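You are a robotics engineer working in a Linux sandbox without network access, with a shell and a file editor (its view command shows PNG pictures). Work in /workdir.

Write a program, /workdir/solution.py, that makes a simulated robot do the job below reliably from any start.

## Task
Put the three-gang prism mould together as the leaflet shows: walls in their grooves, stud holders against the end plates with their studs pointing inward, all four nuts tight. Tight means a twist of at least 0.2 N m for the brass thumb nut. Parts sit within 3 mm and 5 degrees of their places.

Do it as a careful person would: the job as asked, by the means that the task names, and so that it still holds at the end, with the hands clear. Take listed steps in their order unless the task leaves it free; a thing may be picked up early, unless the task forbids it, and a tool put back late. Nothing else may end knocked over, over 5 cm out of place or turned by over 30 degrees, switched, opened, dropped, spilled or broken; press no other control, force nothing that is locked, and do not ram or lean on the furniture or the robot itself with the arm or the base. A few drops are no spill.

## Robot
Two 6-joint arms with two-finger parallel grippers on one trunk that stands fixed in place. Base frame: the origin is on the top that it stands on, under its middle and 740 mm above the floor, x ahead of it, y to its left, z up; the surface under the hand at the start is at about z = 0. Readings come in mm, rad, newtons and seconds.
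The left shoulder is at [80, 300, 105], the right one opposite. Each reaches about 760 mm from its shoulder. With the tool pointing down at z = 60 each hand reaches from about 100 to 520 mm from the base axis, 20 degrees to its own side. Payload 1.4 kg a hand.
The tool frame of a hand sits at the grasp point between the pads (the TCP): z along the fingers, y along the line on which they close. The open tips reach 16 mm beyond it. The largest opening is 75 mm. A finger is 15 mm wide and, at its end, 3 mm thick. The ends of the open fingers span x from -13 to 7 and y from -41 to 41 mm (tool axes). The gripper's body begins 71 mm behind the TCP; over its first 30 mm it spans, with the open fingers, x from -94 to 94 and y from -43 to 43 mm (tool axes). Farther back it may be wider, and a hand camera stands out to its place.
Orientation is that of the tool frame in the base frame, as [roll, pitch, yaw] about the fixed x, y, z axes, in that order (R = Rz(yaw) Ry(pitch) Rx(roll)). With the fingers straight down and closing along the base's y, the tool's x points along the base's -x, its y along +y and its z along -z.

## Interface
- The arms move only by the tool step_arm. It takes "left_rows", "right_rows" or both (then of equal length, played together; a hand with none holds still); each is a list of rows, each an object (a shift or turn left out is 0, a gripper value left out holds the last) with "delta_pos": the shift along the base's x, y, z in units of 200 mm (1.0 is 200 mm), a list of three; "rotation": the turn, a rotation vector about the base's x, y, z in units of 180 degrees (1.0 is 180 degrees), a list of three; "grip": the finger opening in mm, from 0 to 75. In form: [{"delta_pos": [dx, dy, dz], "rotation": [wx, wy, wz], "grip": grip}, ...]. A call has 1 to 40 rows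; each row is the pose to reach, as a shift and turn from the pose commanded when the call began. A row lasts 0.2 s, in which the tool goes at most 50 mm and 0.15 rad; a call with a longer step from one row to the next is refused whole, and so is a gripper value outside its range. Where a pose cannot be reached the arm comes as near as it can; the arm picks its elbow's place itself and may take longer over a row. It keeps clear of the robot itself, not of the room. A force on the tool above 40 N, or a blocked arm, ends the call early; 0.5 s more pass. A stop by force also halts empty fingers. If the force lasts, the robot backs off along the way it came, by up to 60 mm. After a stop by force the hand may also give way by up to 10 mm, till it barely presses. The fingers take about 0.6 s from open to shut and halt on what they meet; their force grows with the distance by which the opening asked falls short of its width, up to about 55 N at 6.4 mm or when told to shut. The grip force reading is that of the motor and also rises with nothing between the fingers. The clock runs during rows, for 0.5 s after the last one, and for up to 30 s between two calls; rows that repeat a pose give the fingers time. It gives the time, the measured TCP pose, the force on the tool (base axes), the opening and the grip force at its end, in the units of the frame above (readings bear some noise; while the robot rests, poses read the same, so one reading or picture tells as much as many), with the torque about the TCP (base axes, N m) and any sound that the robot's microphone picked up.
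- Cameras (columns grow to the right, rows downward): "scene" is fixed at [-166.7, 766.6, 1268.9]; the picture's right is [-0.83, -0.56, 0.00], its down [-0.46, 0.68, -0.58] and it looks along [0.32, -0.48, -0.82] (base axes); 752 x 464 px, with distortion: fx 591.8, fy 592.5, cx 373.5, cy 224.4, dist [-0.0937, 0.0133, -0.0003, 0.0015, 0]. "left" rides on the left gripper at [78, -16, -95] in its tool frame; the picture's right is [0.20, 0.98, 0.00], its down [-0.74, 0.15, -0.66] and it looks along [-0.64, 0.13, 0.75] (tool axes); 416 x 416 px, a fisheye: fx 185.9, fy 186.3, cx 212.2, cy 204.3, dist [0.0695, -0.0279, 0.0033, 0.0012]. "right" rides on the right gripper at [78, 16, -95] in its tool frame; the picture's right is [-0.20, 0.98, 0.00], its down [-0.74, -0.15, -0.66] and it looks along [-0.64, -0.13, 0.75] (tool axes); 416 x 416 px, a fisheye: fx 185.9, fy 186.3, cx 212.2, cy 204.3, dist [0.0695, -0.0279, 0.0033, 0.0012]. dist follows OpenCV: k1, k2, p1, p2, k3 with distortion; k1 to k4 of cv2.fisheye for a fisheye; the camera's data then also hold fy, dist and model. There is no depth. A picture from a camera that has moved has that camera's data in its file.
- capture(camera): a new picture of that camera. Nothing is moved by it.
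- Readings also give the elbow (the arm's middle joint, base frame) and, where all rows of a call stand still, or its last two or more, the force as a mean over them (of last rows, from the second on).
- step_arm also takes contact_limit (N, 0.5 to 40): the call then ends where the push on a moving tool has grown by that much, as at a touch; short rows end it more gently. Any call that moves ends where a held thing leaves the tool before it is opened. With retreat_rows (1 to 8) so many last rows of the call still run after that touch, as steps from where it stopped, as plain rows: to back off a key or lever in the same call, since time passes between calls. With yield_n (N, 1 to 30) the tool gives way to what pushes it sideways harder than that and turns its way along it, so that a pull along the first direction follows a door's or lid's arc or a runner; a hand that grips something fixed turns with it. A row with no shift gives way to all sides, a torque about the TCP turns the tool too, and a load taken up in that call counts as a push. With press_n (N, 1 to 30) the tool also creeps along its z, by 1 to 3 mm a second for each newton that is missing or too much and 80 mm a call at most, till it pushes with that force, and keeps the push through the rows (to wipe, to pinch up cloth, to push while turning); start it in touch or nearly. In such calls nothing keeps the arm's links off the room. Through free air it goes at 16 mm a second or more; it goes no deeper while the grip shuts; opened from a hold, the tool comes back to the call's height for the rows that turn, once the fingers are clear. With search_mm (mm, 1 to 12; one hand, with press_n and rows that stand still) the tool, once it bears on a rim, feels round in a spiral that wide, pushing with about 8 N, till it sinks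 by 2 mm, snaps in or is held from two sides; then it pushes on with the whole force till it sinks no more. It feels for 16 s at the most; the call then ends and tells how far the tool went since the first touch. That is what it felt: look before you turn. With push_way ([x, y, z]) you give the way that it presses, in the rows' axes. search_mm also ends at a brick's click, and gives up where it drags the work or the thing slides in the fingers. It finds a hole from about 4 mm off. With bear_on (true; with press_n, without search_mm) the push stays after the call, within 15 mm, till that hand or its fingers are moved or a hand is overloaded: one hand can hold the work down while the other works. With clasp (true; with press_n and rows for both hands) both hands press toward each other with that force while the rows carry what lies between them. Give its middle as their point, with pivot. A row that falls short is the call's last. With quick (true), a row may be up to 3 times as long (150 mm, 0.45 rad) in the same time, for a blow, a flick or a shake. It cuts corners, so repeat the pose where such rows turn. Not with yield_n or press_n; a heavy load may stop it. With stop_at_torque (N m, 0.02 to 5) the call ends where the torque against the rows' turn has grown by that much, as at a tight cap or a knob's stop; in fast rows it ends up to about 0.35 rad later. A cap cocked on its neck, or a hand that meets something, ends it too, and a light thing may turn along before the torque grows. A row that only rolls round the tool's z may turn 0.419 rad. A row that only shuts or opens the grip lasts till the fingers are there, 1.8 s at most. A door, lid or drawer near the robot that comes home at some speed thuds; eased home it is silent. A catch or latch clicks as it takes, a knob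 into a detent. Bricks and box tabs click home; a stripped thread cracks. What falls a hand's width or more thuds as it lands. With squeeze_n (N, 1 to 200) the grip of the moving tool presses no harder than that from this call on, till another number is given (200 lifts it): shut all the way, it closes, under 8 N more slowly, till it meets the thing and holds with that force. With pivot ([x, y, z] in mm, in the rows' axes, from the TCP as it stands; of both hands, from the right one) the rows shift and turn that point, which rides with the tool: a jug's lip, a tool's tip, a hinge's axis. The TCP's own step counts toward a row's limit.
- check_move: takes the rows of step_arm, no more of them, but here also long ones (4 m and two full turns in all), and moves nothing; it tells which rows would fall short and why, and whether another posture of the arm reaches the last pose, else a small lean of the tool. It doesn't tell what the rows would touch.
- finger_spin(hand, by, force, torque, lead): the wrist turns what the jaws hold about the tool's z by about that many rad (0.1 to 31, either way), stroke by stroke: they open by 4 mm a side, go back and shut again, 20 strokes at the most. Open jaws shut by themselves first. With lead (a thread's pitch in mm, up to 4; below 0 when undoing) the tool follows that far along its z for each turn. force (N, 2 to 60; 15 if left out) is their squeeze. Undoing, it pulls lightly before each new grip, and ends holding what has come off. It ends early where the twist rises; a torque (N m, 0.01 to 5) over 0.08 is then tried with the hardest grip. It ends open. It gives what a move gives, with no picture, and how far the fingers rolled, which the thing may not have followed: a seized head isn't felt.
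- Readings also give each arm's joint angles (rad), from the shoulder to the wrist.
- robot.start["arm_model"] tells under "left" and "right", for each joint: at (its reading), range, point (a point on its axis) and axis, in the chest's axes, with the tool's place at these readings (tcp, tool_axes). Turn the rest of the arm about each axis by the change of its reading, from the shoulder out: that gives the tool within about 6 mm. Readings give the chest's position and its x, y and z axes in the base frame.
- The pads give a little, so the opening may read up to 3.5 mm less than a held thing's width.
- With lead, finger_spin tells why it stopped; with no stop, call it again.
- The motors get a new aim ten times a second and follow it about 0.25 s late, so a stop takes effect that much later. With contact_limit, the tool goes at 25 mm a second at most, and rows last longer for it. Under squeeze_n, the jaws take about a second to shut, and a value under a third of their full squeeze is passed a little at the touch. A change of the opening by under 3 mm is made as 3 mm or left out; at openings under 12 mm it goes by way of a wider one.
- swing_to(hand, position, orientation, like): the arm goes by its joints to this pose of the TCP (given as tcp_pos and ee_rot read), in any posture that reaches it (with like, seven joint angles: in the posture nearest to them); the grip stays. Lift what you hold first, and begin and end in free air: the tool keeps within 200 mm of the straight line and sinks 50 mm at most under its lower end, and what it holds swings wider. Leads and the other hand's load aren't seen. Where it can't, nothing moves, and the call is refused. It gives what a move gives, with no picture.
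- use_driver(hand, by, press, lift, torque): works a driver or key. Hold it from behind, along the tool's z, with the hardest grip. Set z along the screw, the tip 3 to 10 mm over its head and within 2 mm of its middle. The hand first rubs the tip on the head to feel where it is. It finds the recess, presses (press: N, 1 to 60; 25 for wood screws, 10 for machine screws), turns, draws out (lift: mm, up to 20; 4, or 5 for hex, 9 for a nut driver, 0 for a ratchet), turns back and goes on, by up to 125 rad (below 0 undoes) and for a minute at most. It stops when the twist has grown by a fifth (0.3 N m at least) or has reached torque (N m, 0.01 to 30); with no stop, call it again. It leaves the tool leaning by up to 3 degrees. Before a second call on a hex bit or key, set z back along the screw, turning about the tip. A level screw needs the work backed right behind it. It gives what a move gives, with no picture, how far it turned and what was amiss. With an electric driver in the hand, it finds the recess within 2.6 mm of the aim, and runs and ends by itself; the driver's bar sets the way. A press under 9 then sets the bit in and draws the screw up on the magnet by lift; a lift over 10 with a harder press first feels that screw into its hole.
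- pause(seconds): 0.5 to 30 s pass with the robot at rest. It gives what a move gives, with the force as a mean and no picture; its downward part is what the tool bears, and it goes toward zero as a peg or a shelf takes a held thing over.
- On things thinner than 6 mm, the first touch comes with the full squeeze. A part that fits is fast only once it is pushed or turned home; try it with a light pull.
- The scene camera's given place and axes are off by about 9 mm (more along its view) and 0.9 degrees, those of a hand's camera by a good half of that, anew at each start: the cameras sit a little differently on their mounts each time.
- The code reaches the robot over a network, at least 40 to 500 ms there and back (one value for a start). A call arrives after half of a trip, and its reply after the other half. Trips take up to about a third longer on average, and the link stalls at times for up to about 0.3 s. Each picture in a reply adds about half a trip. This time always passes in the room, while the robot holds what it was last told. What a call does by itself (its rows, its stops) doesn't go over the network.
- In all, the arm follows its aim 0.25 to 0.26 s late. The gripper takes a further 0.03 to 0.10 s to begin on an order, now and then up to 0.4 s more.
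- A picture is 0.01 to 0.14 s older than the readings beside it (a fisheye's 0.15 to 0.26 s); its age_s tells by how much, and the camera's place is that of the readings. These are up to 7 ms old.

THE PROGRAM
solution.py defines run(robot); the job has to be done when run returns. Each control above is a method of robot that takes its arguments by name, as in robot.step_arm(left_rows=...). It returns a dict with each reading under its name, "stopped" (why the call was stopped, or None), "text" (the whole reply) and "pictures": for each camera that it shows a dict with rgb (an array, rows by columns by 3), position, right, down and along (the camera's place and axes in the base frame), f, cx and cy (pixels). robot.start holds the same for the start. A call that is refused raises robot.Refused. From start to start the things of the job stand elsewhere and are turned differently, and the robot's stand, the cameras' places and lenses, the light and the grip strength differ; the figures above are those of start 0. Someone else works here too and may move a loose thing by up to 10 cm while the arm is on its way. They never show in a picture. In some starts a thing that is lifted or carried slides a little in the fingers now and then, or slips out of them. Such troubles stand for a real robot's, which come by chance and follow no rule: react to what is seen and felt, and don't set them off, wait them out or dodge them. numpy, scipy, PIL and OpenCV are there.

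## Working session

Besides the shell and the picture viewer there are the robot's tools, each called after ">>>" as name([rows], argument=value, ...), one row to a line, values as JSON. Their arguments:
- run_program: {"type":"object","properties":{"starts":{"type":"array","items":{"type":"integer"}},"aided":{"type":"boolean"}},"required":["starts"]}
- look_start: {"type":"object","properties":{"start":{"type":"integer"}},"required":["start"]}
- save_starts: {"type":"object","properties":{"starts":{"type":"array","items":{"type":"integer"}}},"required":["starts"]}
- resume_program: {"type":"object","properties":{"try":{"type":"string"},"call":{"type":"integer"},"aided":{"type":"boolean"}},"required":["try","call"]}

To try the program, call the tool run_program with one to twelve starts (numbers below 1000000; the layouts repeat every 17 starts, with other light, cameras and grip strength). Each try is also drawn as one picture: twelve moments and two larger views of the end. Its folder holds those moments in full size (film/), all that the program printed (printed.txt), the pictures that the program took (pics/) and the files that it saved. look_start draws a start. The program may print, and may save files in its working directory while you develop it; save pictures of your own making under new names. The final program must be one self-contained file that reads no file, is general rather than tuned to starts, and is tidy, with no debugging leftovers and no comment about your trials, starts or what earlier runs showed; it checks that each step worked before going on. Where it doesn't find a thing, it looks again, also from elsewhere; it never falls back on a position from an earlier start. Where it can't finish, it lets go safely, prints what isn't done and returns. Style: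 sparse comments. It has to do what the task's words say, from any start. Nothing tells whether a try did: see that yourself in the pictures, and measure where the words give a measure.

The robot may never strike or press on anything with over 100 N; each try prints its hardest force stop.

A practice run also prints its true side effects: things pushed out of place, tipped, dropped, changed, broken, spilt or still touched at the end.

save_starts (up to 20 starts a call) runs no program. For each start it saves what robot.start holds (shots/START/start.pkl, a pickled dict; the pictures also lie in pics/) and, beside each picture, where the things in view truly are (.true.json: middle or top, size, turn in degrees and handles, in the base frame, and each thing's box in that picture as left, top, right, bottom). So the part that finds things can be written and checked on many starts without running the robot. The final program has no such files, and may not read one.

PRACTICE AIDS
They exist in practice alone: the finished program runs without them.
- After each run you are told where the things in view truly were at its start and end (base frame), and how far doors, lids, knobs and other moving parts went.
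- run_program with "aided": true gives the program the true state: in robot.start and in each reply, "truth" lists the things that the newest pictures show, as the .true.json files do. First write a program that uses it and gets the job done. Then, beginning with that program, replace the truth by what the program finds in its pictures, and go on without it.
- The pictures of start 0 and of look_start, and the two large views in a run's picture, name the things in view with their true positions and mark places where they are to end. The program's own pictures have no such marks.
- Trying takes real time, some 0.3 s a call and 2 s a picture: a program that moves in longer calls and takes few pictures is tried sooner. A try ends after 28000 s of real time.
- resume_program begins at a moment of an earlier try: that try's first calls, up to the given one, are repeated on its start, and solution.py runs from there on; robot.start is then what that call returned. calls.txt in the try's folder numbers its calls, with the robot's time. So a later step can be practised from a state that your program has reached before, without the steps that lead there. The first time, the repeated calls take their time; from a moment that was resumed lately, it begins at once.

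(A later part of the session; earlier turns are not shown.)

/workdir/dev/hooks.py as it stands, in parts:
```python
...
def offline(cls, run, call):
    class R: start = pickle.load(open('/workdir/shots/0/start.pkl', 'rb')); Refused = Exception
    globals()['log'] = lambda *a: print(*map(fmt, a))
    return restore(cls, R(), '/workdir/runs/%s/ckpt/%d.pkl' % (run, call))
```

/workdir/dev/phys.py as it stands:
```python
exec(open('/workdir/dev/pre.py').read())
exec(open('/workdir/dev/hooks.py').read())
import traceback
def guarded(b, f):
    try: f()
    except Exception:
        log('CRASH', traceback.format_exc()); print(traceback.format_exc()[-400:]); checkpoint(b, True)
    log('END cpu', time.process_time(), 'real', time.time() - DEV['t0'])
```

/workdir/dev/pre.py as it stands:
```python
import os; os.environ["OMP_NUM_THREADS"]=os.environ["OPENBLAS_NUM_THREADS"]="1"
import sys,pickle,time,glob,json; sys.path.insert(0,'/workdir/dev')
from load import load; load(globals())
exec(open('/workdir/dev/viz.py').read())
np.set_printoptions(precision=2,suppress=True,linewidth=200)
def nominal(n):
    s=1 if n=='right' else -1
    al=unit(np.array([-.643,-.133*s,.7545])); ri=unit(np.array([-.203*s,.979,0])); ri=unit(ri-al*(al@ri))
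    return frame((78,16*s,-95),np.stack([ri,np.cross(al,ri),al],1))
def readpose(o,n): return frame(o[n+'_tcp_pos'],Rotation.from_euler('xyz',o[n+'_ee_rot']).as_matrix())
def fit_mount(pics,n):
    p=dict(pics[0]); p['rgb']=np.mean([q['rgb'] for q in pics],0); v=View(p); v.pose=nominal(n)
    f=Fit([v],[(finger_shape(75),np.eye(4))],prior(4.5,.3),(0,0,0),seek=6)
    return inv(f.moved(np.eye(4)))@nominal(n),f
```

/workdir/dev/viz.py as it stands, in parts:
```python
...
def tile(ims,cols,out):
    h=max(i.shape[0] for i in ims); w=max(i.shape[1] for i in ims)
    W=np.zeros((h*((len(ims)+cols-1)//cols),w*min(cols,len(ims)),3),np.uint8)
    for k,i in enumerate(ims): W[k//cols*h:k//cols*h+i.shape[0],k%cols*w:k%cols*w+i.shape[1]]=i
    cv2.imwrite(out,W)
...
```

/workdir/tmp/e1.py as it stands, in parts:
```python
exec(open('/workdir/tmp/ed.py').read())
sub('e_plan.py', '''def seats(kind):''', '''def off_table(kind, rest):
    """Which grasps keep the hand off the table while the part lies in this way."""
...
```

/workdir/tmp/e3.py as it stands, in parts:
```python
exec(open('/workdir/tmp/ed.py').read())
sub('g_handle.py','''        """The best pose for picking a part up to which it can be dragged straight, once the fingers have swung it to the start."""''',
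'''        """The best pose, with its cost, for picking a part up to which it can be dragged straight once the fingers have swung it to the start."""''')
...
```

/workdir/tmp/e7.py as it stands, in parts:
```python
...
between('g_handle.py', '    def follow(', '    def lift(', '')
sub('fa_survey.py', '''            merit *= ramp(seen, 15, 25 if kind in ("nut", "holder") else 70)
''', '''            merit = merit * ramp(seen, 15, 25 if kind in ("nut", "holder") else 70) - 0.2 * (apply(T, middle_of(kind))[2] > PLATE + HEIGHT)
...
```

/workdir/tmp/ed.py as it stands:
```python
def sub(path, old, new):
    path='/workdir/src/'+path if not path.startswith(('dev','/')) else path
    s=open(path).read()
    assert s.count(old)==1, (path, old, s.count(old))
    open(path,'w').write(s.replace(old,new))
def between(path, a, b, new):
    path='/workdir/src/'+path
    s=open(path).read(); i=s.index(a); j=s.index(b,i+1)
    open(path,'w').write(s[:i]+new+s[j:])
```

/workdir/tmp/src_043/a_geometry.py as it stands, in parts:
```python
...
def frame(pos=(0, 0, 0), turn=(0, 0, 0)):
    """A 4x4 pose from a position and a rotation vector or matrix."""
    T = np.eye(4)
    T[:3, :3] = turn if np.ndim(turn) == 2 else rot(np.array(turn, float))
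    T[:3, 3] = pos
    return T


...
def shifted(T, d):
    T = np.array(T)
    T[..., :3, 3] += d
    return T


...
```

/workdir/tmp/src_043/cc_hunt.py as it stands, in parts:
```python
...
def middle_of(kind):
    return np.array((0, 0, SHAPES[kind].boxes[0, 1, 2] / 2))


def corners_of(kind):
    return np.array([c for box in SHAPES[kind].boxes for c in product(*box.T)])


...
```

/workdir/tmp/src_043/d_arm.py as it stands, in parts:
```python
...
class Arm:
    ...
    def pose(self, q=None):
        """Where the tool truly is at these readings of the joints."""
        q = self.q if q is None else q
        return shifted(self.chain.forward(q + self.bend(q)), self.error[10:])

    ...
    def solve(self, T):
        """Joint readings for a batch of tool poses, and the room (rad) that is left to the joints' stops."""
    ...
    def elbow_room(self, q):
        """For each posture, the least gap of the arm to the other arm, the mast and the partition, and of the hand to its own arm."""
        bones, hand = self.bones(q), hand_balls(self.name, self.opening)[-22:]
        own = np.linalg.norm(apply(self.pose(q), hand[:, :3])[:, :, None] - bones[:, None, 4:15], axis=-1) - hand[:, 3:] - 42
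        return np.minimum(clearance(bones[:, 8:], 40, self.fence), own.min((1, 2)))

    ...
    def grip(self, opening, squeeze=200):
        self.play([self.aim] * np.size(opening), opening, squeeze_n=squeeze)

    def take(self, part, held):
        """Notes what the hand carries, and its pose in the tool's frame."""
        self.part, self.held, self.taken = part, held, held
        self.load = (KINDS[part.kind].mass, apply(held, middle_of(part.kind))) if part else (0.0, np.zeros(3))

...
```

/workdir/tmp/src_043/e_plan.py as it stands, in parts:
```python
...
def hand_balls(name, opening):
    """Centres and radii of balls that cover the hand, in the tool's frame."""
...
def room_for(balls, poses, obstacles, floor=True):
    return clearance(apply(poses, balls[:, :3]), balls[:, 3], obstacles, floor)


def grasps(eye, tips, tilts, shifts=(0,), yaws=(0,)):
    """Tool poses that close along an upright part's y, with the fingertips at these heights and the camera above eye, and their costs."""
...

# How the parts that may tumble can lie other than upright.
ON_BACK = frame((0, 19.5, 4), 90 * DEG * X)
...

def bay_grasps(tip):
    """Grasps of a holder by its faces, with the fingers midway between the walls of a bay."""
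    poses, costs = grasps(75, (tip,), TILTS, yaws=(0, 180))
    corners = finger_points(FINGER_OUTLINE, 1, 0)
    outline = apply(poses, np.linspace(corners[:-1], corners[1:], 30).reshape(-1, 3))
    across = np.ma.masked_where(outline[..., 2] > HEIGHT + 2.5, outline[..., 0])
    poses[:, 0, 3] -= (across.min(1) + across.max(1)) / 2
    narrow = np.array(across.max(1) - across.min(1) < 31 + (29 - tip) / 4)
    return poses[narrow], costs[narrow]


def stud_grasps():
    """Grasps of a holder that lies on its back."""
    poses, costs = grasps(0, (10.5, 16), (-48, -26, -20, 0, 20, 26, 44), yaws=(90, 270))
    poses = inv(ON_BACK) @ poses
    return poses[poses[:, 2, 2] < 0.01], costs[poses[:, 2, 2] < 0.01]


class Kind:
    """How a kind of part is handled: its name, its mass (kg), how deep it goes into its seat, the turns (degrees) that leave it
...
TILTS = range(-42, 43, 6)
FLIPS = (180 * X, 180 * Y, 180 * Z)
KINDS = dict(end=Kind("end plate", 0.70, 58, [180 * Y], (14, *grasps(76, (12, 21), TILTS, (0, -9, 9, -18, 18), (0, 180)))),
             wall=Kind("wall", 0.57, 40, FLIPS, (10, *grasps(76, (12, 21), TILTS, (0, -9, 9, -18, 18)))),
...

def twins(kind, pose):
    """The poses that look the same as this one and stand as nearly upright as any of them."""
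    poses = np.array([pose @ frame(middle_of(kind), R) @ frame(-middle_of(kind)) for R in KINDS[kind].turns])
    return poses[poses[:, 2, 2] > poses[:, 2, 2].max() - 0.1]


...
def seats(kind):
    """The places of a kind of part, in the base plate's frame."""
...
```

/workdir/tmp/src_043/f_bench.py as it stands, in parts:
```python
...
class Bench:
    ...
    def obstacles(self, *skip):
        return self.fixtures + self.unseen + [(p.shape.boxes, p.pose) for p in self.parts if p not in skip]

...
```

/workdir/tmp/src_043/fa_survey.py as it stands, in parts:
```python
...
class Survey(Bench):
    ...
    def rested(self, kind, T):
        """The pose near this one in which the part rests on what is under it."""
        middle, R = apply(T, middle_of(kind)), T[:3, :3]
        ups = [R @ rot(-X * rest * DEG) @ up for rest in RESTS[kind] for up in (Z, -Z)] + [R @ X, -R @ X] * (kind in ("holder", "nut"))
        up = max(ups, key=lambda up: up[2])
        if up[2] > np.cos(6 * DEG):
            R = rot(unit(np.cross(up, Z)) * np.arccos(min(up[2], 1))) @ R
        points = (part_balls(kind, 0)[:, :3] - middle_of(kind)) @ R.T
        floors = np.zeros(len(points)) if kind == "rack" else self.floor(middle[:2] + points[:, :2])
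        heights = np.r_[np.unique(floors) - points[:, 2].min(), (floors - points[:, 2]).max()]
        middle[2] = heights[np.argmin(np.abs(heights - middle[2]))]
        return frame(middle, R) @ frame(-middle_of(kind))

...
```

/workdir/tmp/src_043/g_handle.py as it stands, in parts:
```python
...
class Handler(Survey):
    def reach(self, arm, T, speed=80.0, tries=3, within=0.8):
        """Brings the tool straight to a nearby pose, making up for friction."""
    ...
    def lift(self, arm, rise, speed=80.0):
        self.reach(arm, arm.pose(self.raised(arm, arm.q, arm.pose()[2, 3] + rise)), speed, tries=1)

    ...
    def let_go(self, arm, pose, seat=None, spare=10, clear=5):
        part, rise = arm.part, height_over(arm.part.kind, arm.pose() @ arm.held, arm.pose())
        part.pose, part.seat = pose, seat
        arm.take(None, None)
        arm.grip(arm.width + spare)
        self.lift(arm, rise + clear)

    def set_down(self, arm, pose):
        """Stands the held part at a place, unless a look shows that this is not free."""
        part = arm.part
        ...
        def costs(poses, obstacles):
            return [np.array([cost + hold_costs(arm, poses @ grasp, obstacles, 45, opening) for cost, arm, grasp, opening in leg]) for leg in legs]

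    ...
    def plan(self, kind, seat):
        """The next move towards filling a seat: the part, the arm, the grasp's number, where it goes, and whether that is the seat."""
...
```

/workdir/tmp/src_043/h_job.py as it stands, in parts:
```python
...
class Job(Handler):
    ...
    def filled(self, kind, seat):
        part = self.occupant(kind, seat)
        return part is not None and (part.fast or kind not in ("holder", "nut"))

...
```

```bash
cd /workdir; grep -E "PLAN|CHECKPOINT|found holder" runs/043_start103/log.txt | tail -12 | cut -c1-180; cat > tmp/w7.py <<'EOF'
exec(open('/workdir/dev/phys.py').read())
import glob
c=max(int(f.split('/')[-1][:-4]) for f in glob.glob('runs/043_start103/ckpt/*.pkl'))
b = offline(Job, '043_start103', c)
h=[p for p in b.parts if p.kind=='holder' and p.seat is None][0]
print(c,h.pose)
K=KINDS['holder']
for arm in b.arms:
    poses=twins('holder',h.pose)
    T=(poses[:,None]@K.grasps).reshape(-1,4,4)
    st=np.stack([T,shifted(T,45*Z)])
    q,room=arm.solve(st); room=room.min(0)
    for g in np.argsort(-room)[:60]:
        if room[g]<0.0: break
        hb=hand_balls(arm.name,K.widths[g]+8)
        print(arm.name,g,K.widths[g],T[g][:3,2].round(2),'room %.2f'%room[g],'obst %.1f'%room_for(hb,st[:,g],b.obstacles(h)).min(),'keep',[round(room_for(hb,st[:,g],[k],False).min(),1) for k in arm.keep_out],'elbow %.1f'%arm.elbow_room(q[0,g][None])[0], q[0,g].round(2))
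EOF
python3 tmp/w7.py
```

```text
[443 823s] PLAN holder 6.52 left [196.12 -36.09   8.  ] [ 0.1   0.   -0.99] [290. 420.   0.] False [ inf  inf  inf  inf 6.52 7.16]
[465 860s] CHECKPOINT 465
[465 860s] PLAN holder 1.62 left [294.11 420.4    0.  ] [-0.1   0.   -0.99] [420.14 218.12  10.  ] True [1.62  inf  inf  inf]
[506 928s] CHECKPOINT 506
[506 928s] PLAN holder 2.43 left [155.02 -78.2    8.  ] [ 0.1   0.   -0.99] [377.85  50.51  10.  ] True [2.43  inf  inf]
[548 998s] CHECKPOINT 548
[548 998s] PLAN holder 9.56 left [107.6  -23.48   8.  ] [ 0.    0.21 -0.98] [260. 450.   0.] False [ inf  inf 9.56]
[572 1034s] CHECKPOINT 572
[572 1034s] PLAN holder 1.46 left [260.48 450.25   0.  ] [ 0.1   0.   -0.99] [345.38  88.54  10.  ] True [1.46  inf]
[610 1097s] CHECKPOINT 610
[651 1196s] found holder [142. 231.   0.]
[689 1289s] found holder [141. 232.   0.]
610 [[  0.38  -0.93   0.   143.46]
 [  0.93   0.38   0.   229.84]
 [ -0.     0.     1.     0.  ]
 [  0.     0.     0.     1.  ]]
left 85 39 [ 0.38 -0.15 -0.91] room 0.35 obst -31.1 keep [30.0, -46.1] elbow -29.0 [ 0.67 -0.91  2.68  1.03  1.65  0.23]
left 53 39 [ 0.38 -0.15 -0.91] room 0.35 obst -31.1 keep [30.0, -46.1] elbow -29.3 [ 0.67 -0.92  2.7   1.01  1.65  0.23]
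left 52 39 [ 0.38 -0.15 -0.91] room 0.35 obst -32.6 keep [30.0, -47.6] elbow -27.9 [ 0.68 -0.94  2.71  1.03  1.65  0.25]
left 84 39 [ 0.38 -0.15 -0.91] room 0.34 obst -32.6 keep [30.0, -47.6] elbow -27.6 [ 0.68 -0.94  2.68  1.05  1.65  0.25]
left 55 39 [ 0.19 -0.08 -0.98] room 0.33 obst -24.8 keep [30.0, -39.8] elbow -30.6 [ 0.58 -0.63  2.61  1.02  1.57  0.17]
left 54 39 [ 0.19 -0.08 -0.98] room 0.32 obst -26.3 keep [30.0, -41.3] elbow -30.1 [ 0.59 -0.65  2.61  1.03  1.57  0.17]
left 87 39 [ 0.19 -0.08 -0.98] room 0.31 obst -24.8 keep [30.0, -39.8] elbow -28.7 [ 0.58 -0.63  2.58  1.04  1.57  0.17]
left 86 39 [ 0.19 -0.08 -0.98] room 0.30 obst -26.3 keep [30.0, -41.3] elbow -28.3 [ 0.59 -0.65  2.59  1.06  1.57  0.17]
left 82 39 [ 0.54 -0.22 -0.81] room 0.29 obst -27.8 keep [30.0, -45.1] elbow -27.6 [ 0.9  -1.22  2.76  1.1   1.83  0.4 ]
left 83 39 [ 0.54 -0.22 -0.81] room 0.29 obst -28.8 keep [30.0, -48.8] elbow -28.1 [ 0.86 -1.2   2.76  1.07  1.81  0.37]
left 57 39 [-0. -0. -1.] room 0.27 obst -16.7 keep [30.0, -31.7] elbow -19.2 [ 0.53 -0.36  2.5   1.06  1.53  0.12]
left 50 39 [ 0.54 -0.22 -0.81] room 0.27 obst -30.1 keep [30.0, -45.1] elbow -31.6 [ 0.9  -1.23  2.79  1.08  1.83  0.4 ]
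left 51 39 [ 0.54 -0.22 -0.81] room 0.27 obst -28.8 keep [30.0, -48.8] elbow -30.9 [ 0.86 -1.21  2.79  1.05  1.81  0.37]
left 56 39 [-0. -0. -1.] room 0.26 obst -18.2 keep [30.0, -33.2] elbow -20.5 [ 0.54 -0.38  2.51  1.07  1.53  0.13]
left 89 39 [-0. -0. -1.] room 0.25 obst -16.7 keep [30.0, -31.7] elbow -18.5 [ 0.53 -0.37  2.48  1.09  1.53  0.12]
left 88 39 [-0. -0. -1.] room 0.24 obst -18.2 keep [30.0, -33.2] elbow -20.4 [ 0.54 -0.39  2.49  1.1   1.53  0.13]
left 59 39 [-0.19  0.08 -0.98] room 0.19 obst -7.3 keep [30.0, -22.1] elbow -8.2 [ 0.5  -0.12  2.38  1.15  1.5   0.09]
left 58 39 [-0.19  0.08 -0.98] room 0.18 obst -8.8 keep [30.0, -23.6] elbow -10.7 [ 0.51 -0.14  2.4   1.15  1.5   0.09]
left 91 39 [-0.19  0.08 -0.98] room 0.16 obst -6.0 keep [30.0, -18.6] elbow -7.1 [ 0.5  -0.13  2.37  1.17  1.5   0.09]
left 15 8 [-0. -0. -1.] room 0.16 obst 2.8 keep [30.0, -12.2] elbow 8.3 [ 0.89 -0.53  2.55  1.18  1.53 -1.09]
left 90 39 [-0.19  0.08 -0.98] room 0.16 obst -7.4 keep [30.0, -19.4] elbow -9.6 [ 0.51 -0.15  2.38  1.18  1.5   0.09]
left 14 8 [-0.04 -0.1  -0.99] room 0.16 obst -4.1 keep [30.0, -19.3] elbow 5.8 [ 0.77 -0.59  2.56  1.19  1.43 -1.21]
left 16 8 [ 0.04  0.1  -0.99] room 0.15 obst 9.8 keep [30.0, -5.2] elbow 11.5 [ 1.   -0.46  2.54  1.18  1.61 -0.98]
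left 13 8 [-0.08 -0.19 -0.98] room 0.15 obst -9.5 keep [30.0, -22.6] elbow 3.9 [ 0.63 -0.63  2.56  1.21  1.32 -1.35]
left 17 8 [ 0.08  0.19 -0.98] room 0.14 obst 13.7 keep [30.0, -2.3] elbow 15.2 [ 1.09 -0.37  2.52  1.19  1.68 -0.88]
left 7 8 [-0.04 -0.1  -0.99] room 0.13 obst -8.9 keep [30.0, -18.9] elbow 2.0 [ 0.11 -0.58  2.59  1.22  1.42  1.27]
left 8 8 [-0.08 -0.19 -0.98] room 0.13 obst -6.0 keep [30.0, -16.0] elbow 3.0 [-0.02 -0.53  2.6   1.21  1.33  1.13]
left 12 8 [-0.12 -0.29 -0.95] room 0.12 obst -9.7 keep [30.0, -19.7] elbow 2.4 [ 0.47 -0.63  2.57  1.24  1.21 -1.5 ]
left 6 8 [-0. -0. -1.] room 0.12 obst -10.3 keep [30.0, -21.8] elbow 1.5 [ 0.26 -0.62  2.59  1.23  1.53  1.42]
left 60 39 [-0.38  0.15 -0.91] room 0.10 obst 3.4 keep [30.0, -9.9] elbow 4.1 [0.49 0.09 2.29 1.24 1.48 0.07]
left 61 39 [-0.38  0.15 -0.91] room 0.10 obst 5.2 keep [30.0, -8.7] elbow 6.4 [0.48 0.11 2.27 1.24 1.48 0.07]
left 5 8 [ 0.04  0.1  -0.99] room 0.10 obst -5.8 keep [30.0, -21.3] elbow 2.0 [ 0.41 -0.62  2.57  1.26  1.63  1.58]
left 11 8 [-0.15 -0.38 -0.91] room 0.08 obst -6.8 keep [30.0, -20.4] elbow 1.5 [ 0.32 -0.61  2.57  1.27  1.11 -1.67]
left 92 39 [-0.38  0.15 -0.91] room 0.07 obst 6.0 keep [30.0, -5.7] elbow 3.3 [0.49 0.08 2.27 1.27 1.48 0.07]
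left 93 39 [-0.38  0.15 -0.91] room 0.07 obst 7.7 keep [30.0, -4.7] elbow 5.7 [0.48 0.1  2.26 1.27 1.48 0.07]
left 4 8 [ 0.08  0.19 -0.98] room 0.06 obst -8.7 keep [30.0, -18.7] elbow 3.3 [ 0.57 -0.6   2.55  1.29  1.73  1.73]
left 10 8 [-0.19 -0.46 -0.87] room 0.03 obst -10.3 keep [30.0, -21.8] elbow 1.4 [ 0.16 -0.56  2.56  1.32  1.01 -1.85]
left 3 8 [ 0.12  0.29 -0.95] room 0.02 obst -10.2 keep [30.0, -21.9] elbow 5.3 [ 0.71 -0.55  2.53  1.33  1.82  1.89]
left 62 39 [-0.54  0.22 -0.81] room 0.01 obst 10.7 keep [30.0, 6.0] elbow 12.2 [0.47 0.31 2.18 1.34 1.47 0.05]
left 63 39 [-0.54  0.22 -0.81] room 0.01 obst 9.9 keep [30.0, 9.2] elbow 14.9 [0.47 0.32 2.16 1.35 1.47 0.04]
right 0 8 [ 0.22  0.54 -0.81] room 0.76 obst -7.5 keep [-16.0, -20.5] elbow -4.6 [1.5  0.63 1.35 0.45 1.76 0.29]
right 1 8 [ 0.19  0.46 -0.87] room 0.52 obst -10.5 keep [-21.2, -21.3] elbow -14.6 [1.49 0.72 1.15 0.65 1.73 0.3 ]
right 2 8 [ 0.15  0.38 -0.91] room 0.18 obst -7.6 keep [-26.3, -20.2] elbow -24.4 [1.48 0.85 0.9  0.88 1.7  0.3 ]
```

View /workdir/runs/043_start103/film.png

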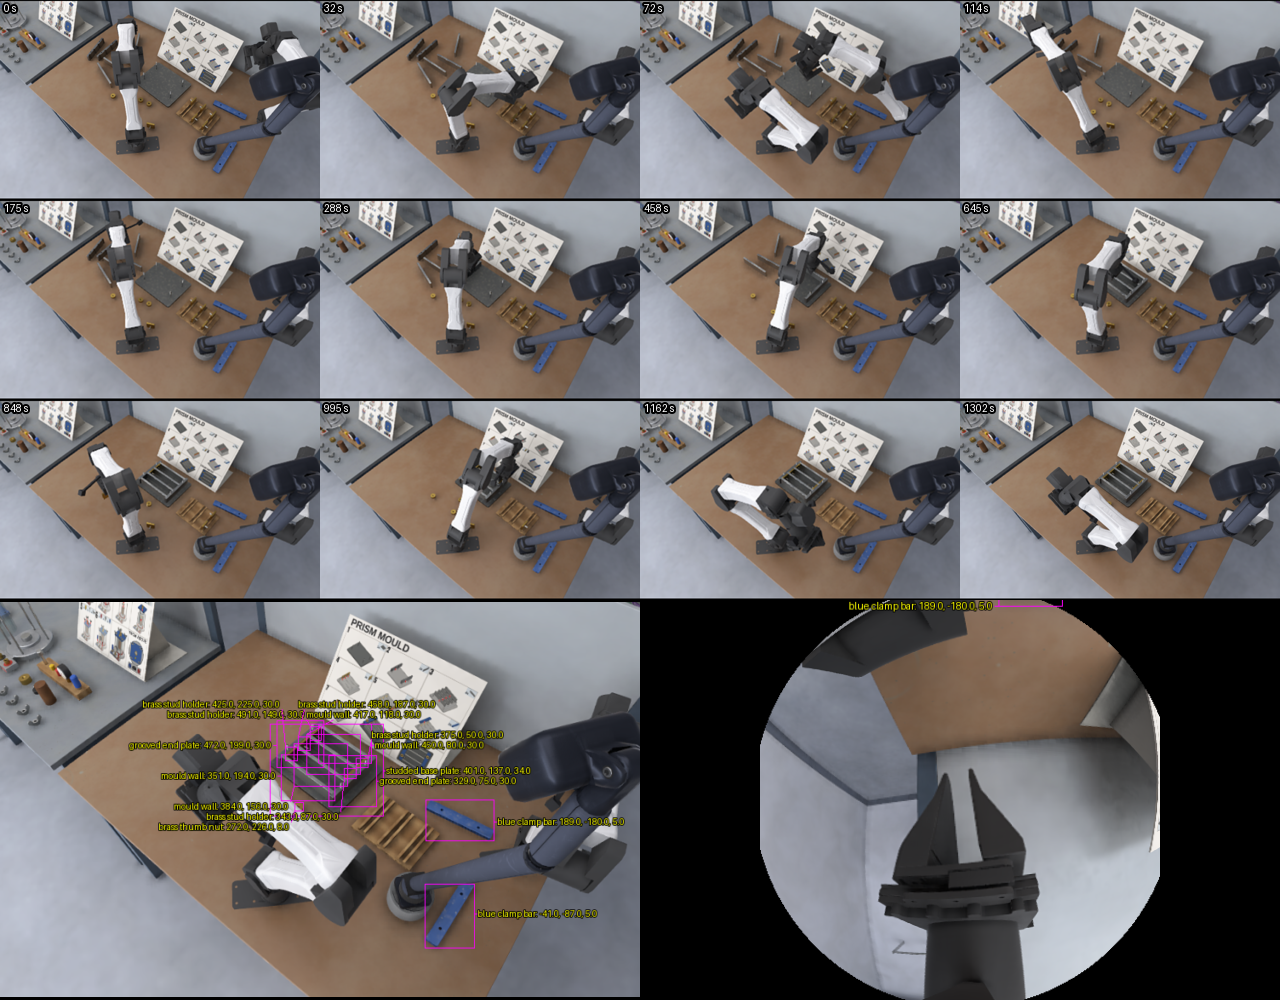

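```bash
cd /workdir; cat > tmp/w8.py <<'EOF'
exec(open('/workdir/dev/phys.py').read())
for kind,K in KINDS.items():
    body=hand_balls('left',30)[-37:]
    body=hand_balls('left',30); body=body[body[:,3]>0]
    r=room_for(body,K.grasps,[(SHAPES[kind].boxes,np.eye(4))],False)
    fl=room_for(hand_balls('left',30),K.grasps,[])
    print(kind,len(r),(r<3).sum(),((r<3)&(fl>1.2)).sum())
    for g in np.flatnonzero((r<3)&(fl>1.2))[:40]: print('  ',g,K.grasps[g][:3,3].round(),K.grasps[g][:3,2].round(2),K.grasps[g][:3,0].round(2),r[g].round(1),fl[g].round(1),K.costs[g].round(1))
for kind,(G,c) in TOWS.items():
    r=room_for(body,G,[(SHAPES[kind].boxes,np.eye(4))],False); fl=room_for(hand_balls('left',30),G,[])
    print('tow',kind,len(r),((r<3)&(fl>1.2)).sum())
b = offline(Job, '043_start103', 610); print(b.arms[0].chain.range)
EOF
python3 tmp/w8.py; grep -h "PLAN end\|PLAN wall" runs/043_*/log.txt runs/036_*/log.txt | grep -o "\] \[[- ]*0\.[0-9]* *[-]*0\. *-[01]\.[0-9]* *\]" | sort | uniq -c
```

```text
end 250 60 60
   40 [ 2.  0. 29.] [-0.41  0.   -0.91] [-0.91  0.    0.41] 0.3 11.9 1.4
   41 [-7.  0. 29.] [-0.41  0.   -0.91] [-0.91  0.    0.41] -0.5 11.9 2.6
   42 [11.  0. 29.] [-0.41  0.   -0.91] [-0.91  0.    0.41] 2.6 11.9 2.6
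   43 [-16.   0.  29.] [-0.41  0.   -0.91] [-0.91  0.    0.41] -1.3 11.9 3.7
   45 [ 3.  0. 29.] [-0.5   0.   -0.87] [-0.87  0.    0.5 ] -8.7 12.0 2.2
   46 [-6.  0. 29.] [-0.5   0.   -0.87] [-0.87  0.    0.5 ] -8.9 12.0 3.4
   47 [12.  0. 29.] [-0.5   0.   -0.87] [-0.87  0.    0.5 ] -3.3 12.0 3.4
   48 [-15.   0.  29.] [-0.5   0.   -0.87] [-0.87  0.    0.5 ] -11.0 12.0 4.5
   49 [21.  0. 29.] [-0.5   0.   -0.87] [-0.87  0.    0.5 ] 0.4 12.0 4.5
   50 [ 4.  0. 28.] [-0.59  0.   -0.81] [-0.81  0.    0.59] -11.0 12.0 3.2
   51 [-5.  0. 28.] [-0.59  0.   -0.81] [-0.81  0.    0.59] -11.0 12.0 4.4
   52 [13.  0. 28.] [-0.59  0.   -0.81] [-0.81  0.    0.59] -9.0 12.0 4.4
   53 [-14.   0.  28.] [-0.59  0.   -0.81] [-0.81  0.    0.59] -11.0 12.0 5.5
   54 [22.  0. 28.] [-0.59  0.   -0.81] [-0.81  0.    0.59] -0.0 12.0 5.5
   55 [ 4.  0. 28.] [-0.67  0.   -0.74] [-0.74  0.    0.67] -11.0 5.8 4.4
   56 [-5.  0. 28.] [-0.67  0.   -0.74] [-0.74  0.    0.67] -13.2 5.8 5.5
   57 [13.  0. 28.] [-0.67  0.   -0.74] [-0.74  0.    0.67] -7.9 5.8 5.5
   58 [-14.   0.  28.] [-0.67  0.   -0.74] [-0.74  0.    0.67] -13.3 5.8 6.7
   59 [22.  0. 28.] [-0.67  0.   -0.74] [-0.74  0.    0.67] 1.1 5.8 6.7
   100 [-2.  0. 29.] [ 0.41 -0.   -0.91] [ 0.91 -0.    0.41] 0.3 11.9 1.4
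   101 [ 7. -0. 29.] [ 0.41 -0.   -0.91] [ 0.91 -0.    0.41] -0.5 11.9 2.6
   102 [-11.   0.  29.] [ 0.41 -0.   -0.91] [ 0.91 -0.    0.41] 2.6 11.9 2.6
   103 [16. -0. 29.] [ 0.41 -0.   -0.91] [ 0.91 -0.    0.41] -1.3 11.9 3.7
   105 [-3.  0. 29.] [ 0.5  -0.   -0.87] [ 0.87 -0.    0.5 ] -8.7 12.0 2.2
   106 [ 6. -0. 29.] [ 0.5  -0.   -0.87] [ 0.87 -0.    0.5 ] -8.9 12.0 3.4
   107 [-12.   0.  29.] [ 0.5  -0.   -0.87] [ 0.87 -0.    0.5 ] -3.3 12.0 3.4
   108 [15. -0. 29.] [ 0.5  -0.   -0.87] [ 0.87 -0.    0.5 ] -11.0 12.0 4.5
   109 [-21.   0.  29.] [ 0.5  -0.   -0.87] [ 0.87 -0.    0.5 ] 0.4 12.0 4.5
   110 [-4.  0. 28.] [ 0.59 -0.   -0.81] [ 0.81 -0.    0.59] -11.0 12.0 3.2
   111 [ 5. -0. 28.] [ 0.59 -0.   -0.81] [ 0.81 -0.    0.59] -11.0 12.0 4.4
   112 [-13.   0.  28.] [ 0.59 -0.   -0.81] [ 0.81 -0.    0.59] -9.0 12.0 4.4
   113 [14. -0. 28.] [ 0.59 -0.   -0.81] [ 0.81 -0.    0.59] -11.0 12.0 5.5
   114 [-22.   0.  28.] [ 0.59 -0.   -0.81] [ 0.81 -0.    0.59] -0.0 12.0 5.5
   115 [-4.  0. 28.] [ 0.67 -0.   -0.74] [ 0.74 -0.    0.67] -11.0 5.8 4.4
   116 [ 5. -0. 28.] [ 0.67 -0.   -0.74] [ 0.74 -0.    0.67] -13.2 5.8 5.5
   117 [-13.   0.  28.] [ 0.67 -0.   -0.74] [ 0.74 -0.    0.67] -7.9 5.8 5.5
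   118 [14. -0. 28.] [ 0.67 -0.   -0.74] [ 0.74 -0.    0.67] -13.3 5.8 6.7
   119 [-22.   0.  28.] [ 0.67 -0.   -0.74] [ 0.74 -0.    0.67] 1.1 5.8 6.7
   170 [ 5.  0. 38.] [-0.5   0.   -0.87] [-0.87  0.    0.5 ] 0.6 21.0 3.8
   171 [-4.  0. 38.] [-0.5   0.   -0.87] [-0.87  0.    0.5 ] 0.1 21.0 4.9
wall 125 32 32
   40 [ 2.  0. 29.] [-0.41  0.   -0.91] [-0.91  0.    0.41] 0.3 11.9 1.4
   41 [-7.  0. 29.] [-0.41  0.   -0.91] [-0.91  0.    0.41] -1.2 11.9 2.6
   42 [11.  0. 29.] [-0.41  0.   -0.91] [-0.91  0.    0.41] 1.0 11.9 2.6
   43 [-16.   0.  29.] [-0.41  0.   -0.91] [-0.91  0.    0.41] -1.3 11.9 3.7
   45 [ 3.  0. 29.] [-0.5   0.   -0.87] [-0.87  0.    0.5 ] -8.5 12.0 2.2
   46 [-6.  0. 29.] [-0.5   0.   -0.87] [-0.87  0.    0.5 ] -8.5 12.0 3.4
   47 [12.  0. 29.] [-0.5   0.   -0.87] [-0.87  0.    0.5 ] -3.7 12.0 3.4
   48 [-15.   0.  29.] [-0.5   0.   -0.87] [-0.87  0.    0.5 ] -9.0 12.0 4.5
   49 [21.  0. 29.] [-0.5   0.   -0.87] [-0.87  0.    0.5 ] -1.9 12.0 4.5
   50 [ 4.  0. 28.] [-0.59  0.   -0.81] [-0.81  0.    0.59] -9.0 12.0 3.2
   51 [-5.  0. 28.] [-0.59  0.   -0.81] [-0.81  0.    0.59] -9.0 12.0 4.4
   52 [13.  0. 28.] [-0.59  0.   -0.81] [-0.81  0.    0.59] -9.0 12.0 4.4
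   53 [-14.   0.  28.] [-0.59  0.   -0.81] [-0.81  0.    0.59] -10.9 12.0 5.5
   54 [22.  0. 28.] [-0.59  0.   -0.81] [-0.81  0.    0.59] -3.4 12.0 5.5
   55 [ 4.  0. 28.] [-0.67  0.   -0.74] [-0.74  0.    0.67] -9.0 5.8 4.4
   56 [-5.  0. 28.] [-0.67  0.   -0.74] [-0.74  0.    0.67] -11.5 5.8 5.5
   57 [13.  0. 28.] [-0.67  0.   -0.74] [-0.74  0.    0.67] -9.0 5.8 5.5
   58 [-14.   0.  28.] [-0.67  0.   -0.74] [-0.74  0.    0.67] -11.5 5.8 6.7
   59 [22.  0. 28.] [-0.67  0.   -0.74] [-0.74  0.    0.67] -2.3 5.8 6.7
   110 [ 5.  0. 38.] [-0.5   0.   -0.87] [-0.87  0.    0.5 ] 0.1 21.0 3.8
   111 [-4.  0. 38.] [-0.5   0.   -0.87] [-0.87  0.    0.5 ] -1.3 21.0 4.9
   113 [-12.   0.  38.] [-0.5   0.   -0.87] [-0.87  0.    0.5 ] -2.9 21.0 6.0
   115 [ 6.  0. 37.] [-0.59  0.   -0.81] [-0.81  0.    0.59] -8.2 21.0 4.7
   116 [-3.  0. 37.] [-0.59  0.   -0.81] [-0.81  0.    0.59] -8.8 21.0 5.9
   117 [15.  0. 37.] [-0.59  0.   -0.81] [-0.81  0.    0.59] -2.7 21.0 5.9
   118 [-12.   0.  37.] [-0.59  0.   -0.81] [-0.81  0.    0.59] -9.0 21.0 7.0
   119 [24.  0. 37.] [-0.59  0.   -0.81] [-0.81  0.    0.59] 1.9 21.0 7.0
   120 [ 7.  0. 37.] [-0.67  0.   -0.74] [-0.74  0.    0.67] -9.0 14.8 5.9
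   121 [-2.  0. 37.] [-0.67  0.   -0.74] [-0.74  0.    0.67] -9.0 14.8 7.0
   122 [16.  0. 37.] [-0.67  0.   -0.74] [-0.74  0.    0.67] -7.8 14.8 7.0
   123 [-11.   0.  37.] [-0.67  0.   -0.74] [-0.74  0.    0.67] -9.0 14.8 8.2
   124 [25.  0. 37.] [-0.67  0.   -0.74] [-0.74  0.    0.67] 1.0 14.8 8.2
holder 104 0 0
bar 27 0 0
nut 34 0 0
tow end 546 98
tow wall 546 98
tow bar 252 14
[[-2.58  3.02]
 [-1.54  2.06]
 [ 0.03  3.05]
 [-1.54  1.54]
 [ 0.03  3.11]
 [-2.06  2.06]]
     32 ] [ 0.  0. -1.]
     41 ] [ 0.1   0.   -0.99]
      2 ] [ 0.1  -0.   -0.99]
     25 ] [ 0.21  0.   -0.98]
     21 ] [ 0.31  0.   -0.95]
     25 ] [ 0.41  0.   -0.91]
     23 ] [-0.1   0.   -0.99]
     10 ] [-0.21  0.   -0.98]
      4 ] [-0.31  0.   -0.95]
      2 ] [-0.41  0.   -0.91]
      2 ] [-0.5   0.   -0.87]
      1 ] [-0.59  0.   -0.81]
```

```bash
cd /workdir; cat > tmp/e4.py <<'EOF'
exec(open('/workdir/tmp/ed.py').read())
between('e_plan.py','''# How the parts that may tumble can lie other than upright.''','''def bay_grasps(tip):''','''def laid(kind, turn):
    """A part's pose when it is turned by so many degrees from upright and rests with its middle over the origin."""
    R = rot(turn * DEG)
    return frame(-Z * ((corners_of(kind) - middle_of(kind)) @ R[2]).min(), R) @ frame(-middle_of(kind))


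ON_BACK = laid("holder", 90 * X)
ON_STUD = frame((0, 4, 0), -48 * DEG * X) @ frame((0, -4, 0))
# The ways in which a part that has fallen over is put down on its way back to upright.
LYING = dict({kind: [laid(kind, 90 * Y)] for kind in ("end", "wall", "bar")}, holder=[ON_BACK, ON_STUD])


def long_grasps(kind, rolls, gap, *layout):
    """Grasps of a long part that lies rolled by these angles, which leave at least this gap between it and the hand's body."""
    poses, costs = grasps(*layout)
    poses, costs = np.concatenate([inv(laid(kind, roll * X)) @ poses for roll in rolls]), np.tile(costs, len(rolls))
    body = hand_balls("left", 0)
    clear = room_for(body[body[:, 3] > 0], poses, [(SHAPES[kind].boxes, np.eye(4))], False) > gap
    return poses[clear], costs[clear]


''')
between('e_plan.py','''KINDS = dict(end=Kind(''','''def twins(kind, pose):''','''STANDING = (76, (12, 21), TILTS, (0, -9, 9, -18, 18))
FALLEN = (46, (2.5,), range(-24, 25, 6), (0, -8, 8), (0, 180))
KINDS = dict(end=Kind("end plate", 0.70, 58, [180 * Y], (14, *long_grasps("end", [0], 1.5, *STANDING, (0, 180))),
                      (40, *long_grasps("end", (90, -90), 10, *FALLEN))),
             wall=Kind("wall", 0.57, 40, FLIPS, (10, *long_grasps("wall", [0], 1.5, *STANDING)), (40, *long_grasps("wall", [90], 10, *FALLEN))),
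             holder=Kind("stud holder", 0.11, 40, (90 * Y, 180 * Y, 270 * Y), (8, *bay_grasps(29)), (6, *stud_grasps()),
                         (8, *grasps(0, (27,), (-48, 18, 24, 30, 36, 42), (0, -6, 6), (0, 180))),
                         (39, *grasps(0, (20, 26), range(-36, 49, 12), (0, 4), (90, 270))), (39, *grasps(0, (20, 26), (-54, -66, -78), (-8,), (90, 270)))),
             bar=Kind("clamp bar", 0.40, 18, FLIPS, (30, *grasps(*FALLEN[:4])), (10, *long_grasps("bar", [90], 10, 46, (8,), *FALLEN[2:]))),
             nut=Kind("thumb nut", 0.07, 8, [a * Z for a in range(10, 360, 10)], (26, *grasps(30, (4,), range(-48, 49, 6))),
                      (26, *grasps(30, (10.5,), range(-36, -5, 6), (0, 3, 6)))))
# Grasps anywhere along a long part, which do for dragging it.
TOWS = {kind: long_grasps(kind, [0], 1.5, 30, tips, range(-60, 61, 6), (0, -40, 40, -60, 60, -76, 76), (0, 180))
        for kind, tips in dict(end=(14, 24), wall=(14, 24), bar=(2.5,)).items()}


''')
sub('fa_survey.py',''' + [R @ X, -R @ X] * (kind in ("holder", "nut"))''',''' + [R @ X, -R @ X]''')
sub('g_handle.py','''        arm.take(None, None)
        arm.grip(arm.width + spare)
        self.lift(arm, rise + clear)
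''','''        arm.take(None, None)
        arm.grip(arm.width + spare)
        if rise > 2 * HEIGHT:
            self.reach(arm, arm.pose() @ frame(-35 * Z), 50, tries=1)
        self.lift(arm, rise + clear)
''')
EOF
python3 tmp/e4.py; cat > tmp/w9.py <<'EOF'
exec(open('/workdir/dev/phys.py').read())
import glob
print({k:len(K.grasps) for k,K in KINDS.items()}); print(laid('wall',0*X)); print(ON_BACK)
b = offline(Job, '043_start103', 610)
s=[s for s in seats('holder') if not b.filled('holder',s)][0]
print(b.plan('holder',s@LOOSE_HOLDER) is not None)
print(sorted(int(f.split('/')[-1][:-4]) for f in glob.glob('runs/043_start74/ckpt/*.pkl')))
c=max(int(f.split('/')[-1][:-4]) for f in glob.glob('runs/043_start74/ckpt/*.pkl'))
b = offline(Job, '043_start74', c)
for p in b.parts:
    if p.kind=='wall': print(p.seat is not None, p.pose.round(2))
s=[s for s in seats('wall') if not b.filled('wall',s)][0]
for i in range(3):
    t=time.process_time(); m=b.plan('wall',s); print(time.process_time()-t)
    if not m: break
    part,arm,g,goal,final=m
    G=KINDS['wall'].grasps[g]
    print('pick',(part.pose@G).round(2),arm.solve(part.pose@G),'\nput',(goal@G).round(2),arm.solve(goal@G), room_for(hand_balls(arm.name,40),(goal@G)[None],[]))
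    part.pose=goal
    if final: break
EOF
python3 tmp/w9.py; grep -E "found wall|weighed wall" runs/043_start74/log.txt | tail
```

```text
{'end': 300, 'wall': 148, 'holder': 140, 'bar': 75, 'nut': 34}
[[1. 0. 0. 0.]
 [0. 1. 0. 0.]
 [0. 0. 1. 0.]
 [0. 0. 0. 1.]]
[[ 1.   0.   0.   0. ]
 [ 0.   0.  -1.  19.5]
 [ 0.   1.   0.   4. ]
 [ 0.   0.   0.   1. ]]
PLAN holder 12.37 left [143.46 229.84   0.  ] [-0.67  0.   -0.74] [290. 360.   0.] False [  inf 12.37]
True
[92, 112, 124, 154, 176, 210, 226, 265, 290, 321, 356]
True [[   0.05   -1.      0.    455.19]
 [   1.      0.05    0.   -103.56]
 [   0.      0.      1.     10.  ]
 [   0.      0.      0.      1.  ]]
True [[   0.05   -1.      0.    405.24]
 [   1.      0.05    0.   -101.3 ]
 [   0.      0.      1.     10.  ]
 [   0.      0.      0.      1.  ]]
True [[ -0.05   1.     0.   355.29]
 [ -1.    -0.05   0.   -99.04]
 [  0.     0.     1.    10.  ]
 [  0.     0.     0.     1.  ]]
False [[  0.34  -0.31  -0.89 213.22]
 [ -0.94  -0.12  -0.32 124.43]
 [ -0.01   0.94  -0.34  19.09]
 [  0.     0.     0.     1.  ]]
PLAN wall 11.73 left [177.79 111.62   5.65] [ 0.41 -0.91 -0.  ] [436.53 370.3   91.5 ] False [  inf   inf 11.73]
5.109185588
pick [[ -0.44   0.89   0.15 189.05]
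 [  0.81   0.32   0.5  121.43]
 [  0.39   0.34  -0.86  26.14]
 [  0.     0.     0.     1.  ]] (array([1.16, 0.45, 1.89, 1.22, 1.86, 0.18]), array(0.31)) 
put [[ -0.4    0.17   0.9  425.66]
 [  0.07   0.98  -0.16 392.53]
 [ -0.91   0.    -0.41  85.94]
 [  0.     0.     0.     1.  ]] (array([-0.47, -0.12,  2.5 , -0.34,  0.95, -0.21]), array(0.55)) [25.53]
PLAN wall 4.24 left [443.47 409.7   91.5 ] [ 0.31  0.   -0.95] [305.34 -96.79  10.  ] True [4.24]
0.22917897000000043
pick [[  0.05   0.98   0.17 438.34]
 [  0.3   -0.17   0.94 380.57]
 [  0.95   0.    -0.31  93.35]
 [  0.     0.     0.     1.  ]] (array([ 0.23,  0.61,  1.82,  0.89,  2.78, -1.27]), array(0.32)) 
put [[  0.04   1.    -0.01 305.42]
 [  0.95  -0.05  -0.31 -94.94]
 [ -0.31   0.    -0.95  39.58]
 [  0.     0.     0.     1.  ]] (array([ 0.99,  0.68,  1.23,  0.93,  1.35, -0.5 ]), array(0.6)) [21.9]
[404 926s] weighed wall [0.64, 0.34, 0.24] 84.43 [350. 500.  -1.] 0 [-0.   -0.01  1.  ]
[404 926s] weighed wall [0.55, 0.35, 0.19] 126.02 [173. 499.   3.] 0 [-0.   -0.01  1.  ]
[404 926s] weighed wall [0.61, 0.31, 0.32] 136.08 [424. 499.  -2.] -180 [ 0. -0.  1.]
[404 926s] found wall [176. 110.   5.]
[404 926s] weighed wall [0.85, 0.35, 0.77] 159.86 [176. 110.   4.] 110 [-0.01  0.97  0.23]
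[450 1084s] weighed wall [0.65, 0.37, 0.5] 108.05 [ 37. 482.   9.] 179 [-0.  0.  1.]
[450 1084s] weighed wall [0.6, 0.43, 0.35] 113.93 [ 64. 483.   7.] -1 [ 0. -0.  1.]
[450 1084s] weighed wall [0.58, 0.31, 0.35] 94.91 [ 96. 484.   5.] 179 [-0.    0.01  1.  ]
[450 1084s] found wall [174. 108.   5.]
[450 1084s] weighed wall [0.94, 0.42, 0.81] 182.04 [175. 108.   9.] 110 [ 0.01  1.   -0.07]
```

```bash
cd /workdir; ls; wc -l src/*.py; ls runs | tail -20; cat dev/res.sh; cat dev/full.sh
```

```text
dev
pics
runs
shots
solution.py
src
start0
tmp
   169 src/a_geometry.py
   179 src/b_shapes.py
   308 src/c_view.py
   149 src/cc_hunt.py
   220 src/d_arm.py
   169 src/e_plan.py
   228 src/f_bench.py
   330 src/fa_survey.py
   428 src/g_handle.py
   413 src/h_job.py
  2593 total
038_start52
039_start50
040_start54
041_start54
042_start62
042_start63
042_start67
042_start69
043_start103
043_start64
043_start65
043_start66
043_start68
043_start70
043_start71
043_start72
043_start73
043_start74
043_start75
043_start86
#!/bin/bash
# res.sh run call [python statement]
cat > /workdir/solution.py <<EOF
exec(open('/workdir/dev/phys.py').read())
def run(robot):
    b = resume(Job, robot, '$1', $2)
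    guarded(b, lambda: ${3:-b.assemble()})
EOF
#!/bin/bash
cat > /workdir/solution.py <<EOF
exec(open('/workdir/dev/phys.py').read())
def run(robot):
    remember(robot); b = Job(Spy(robot))
    guarded(b, b.work)
EOF
```

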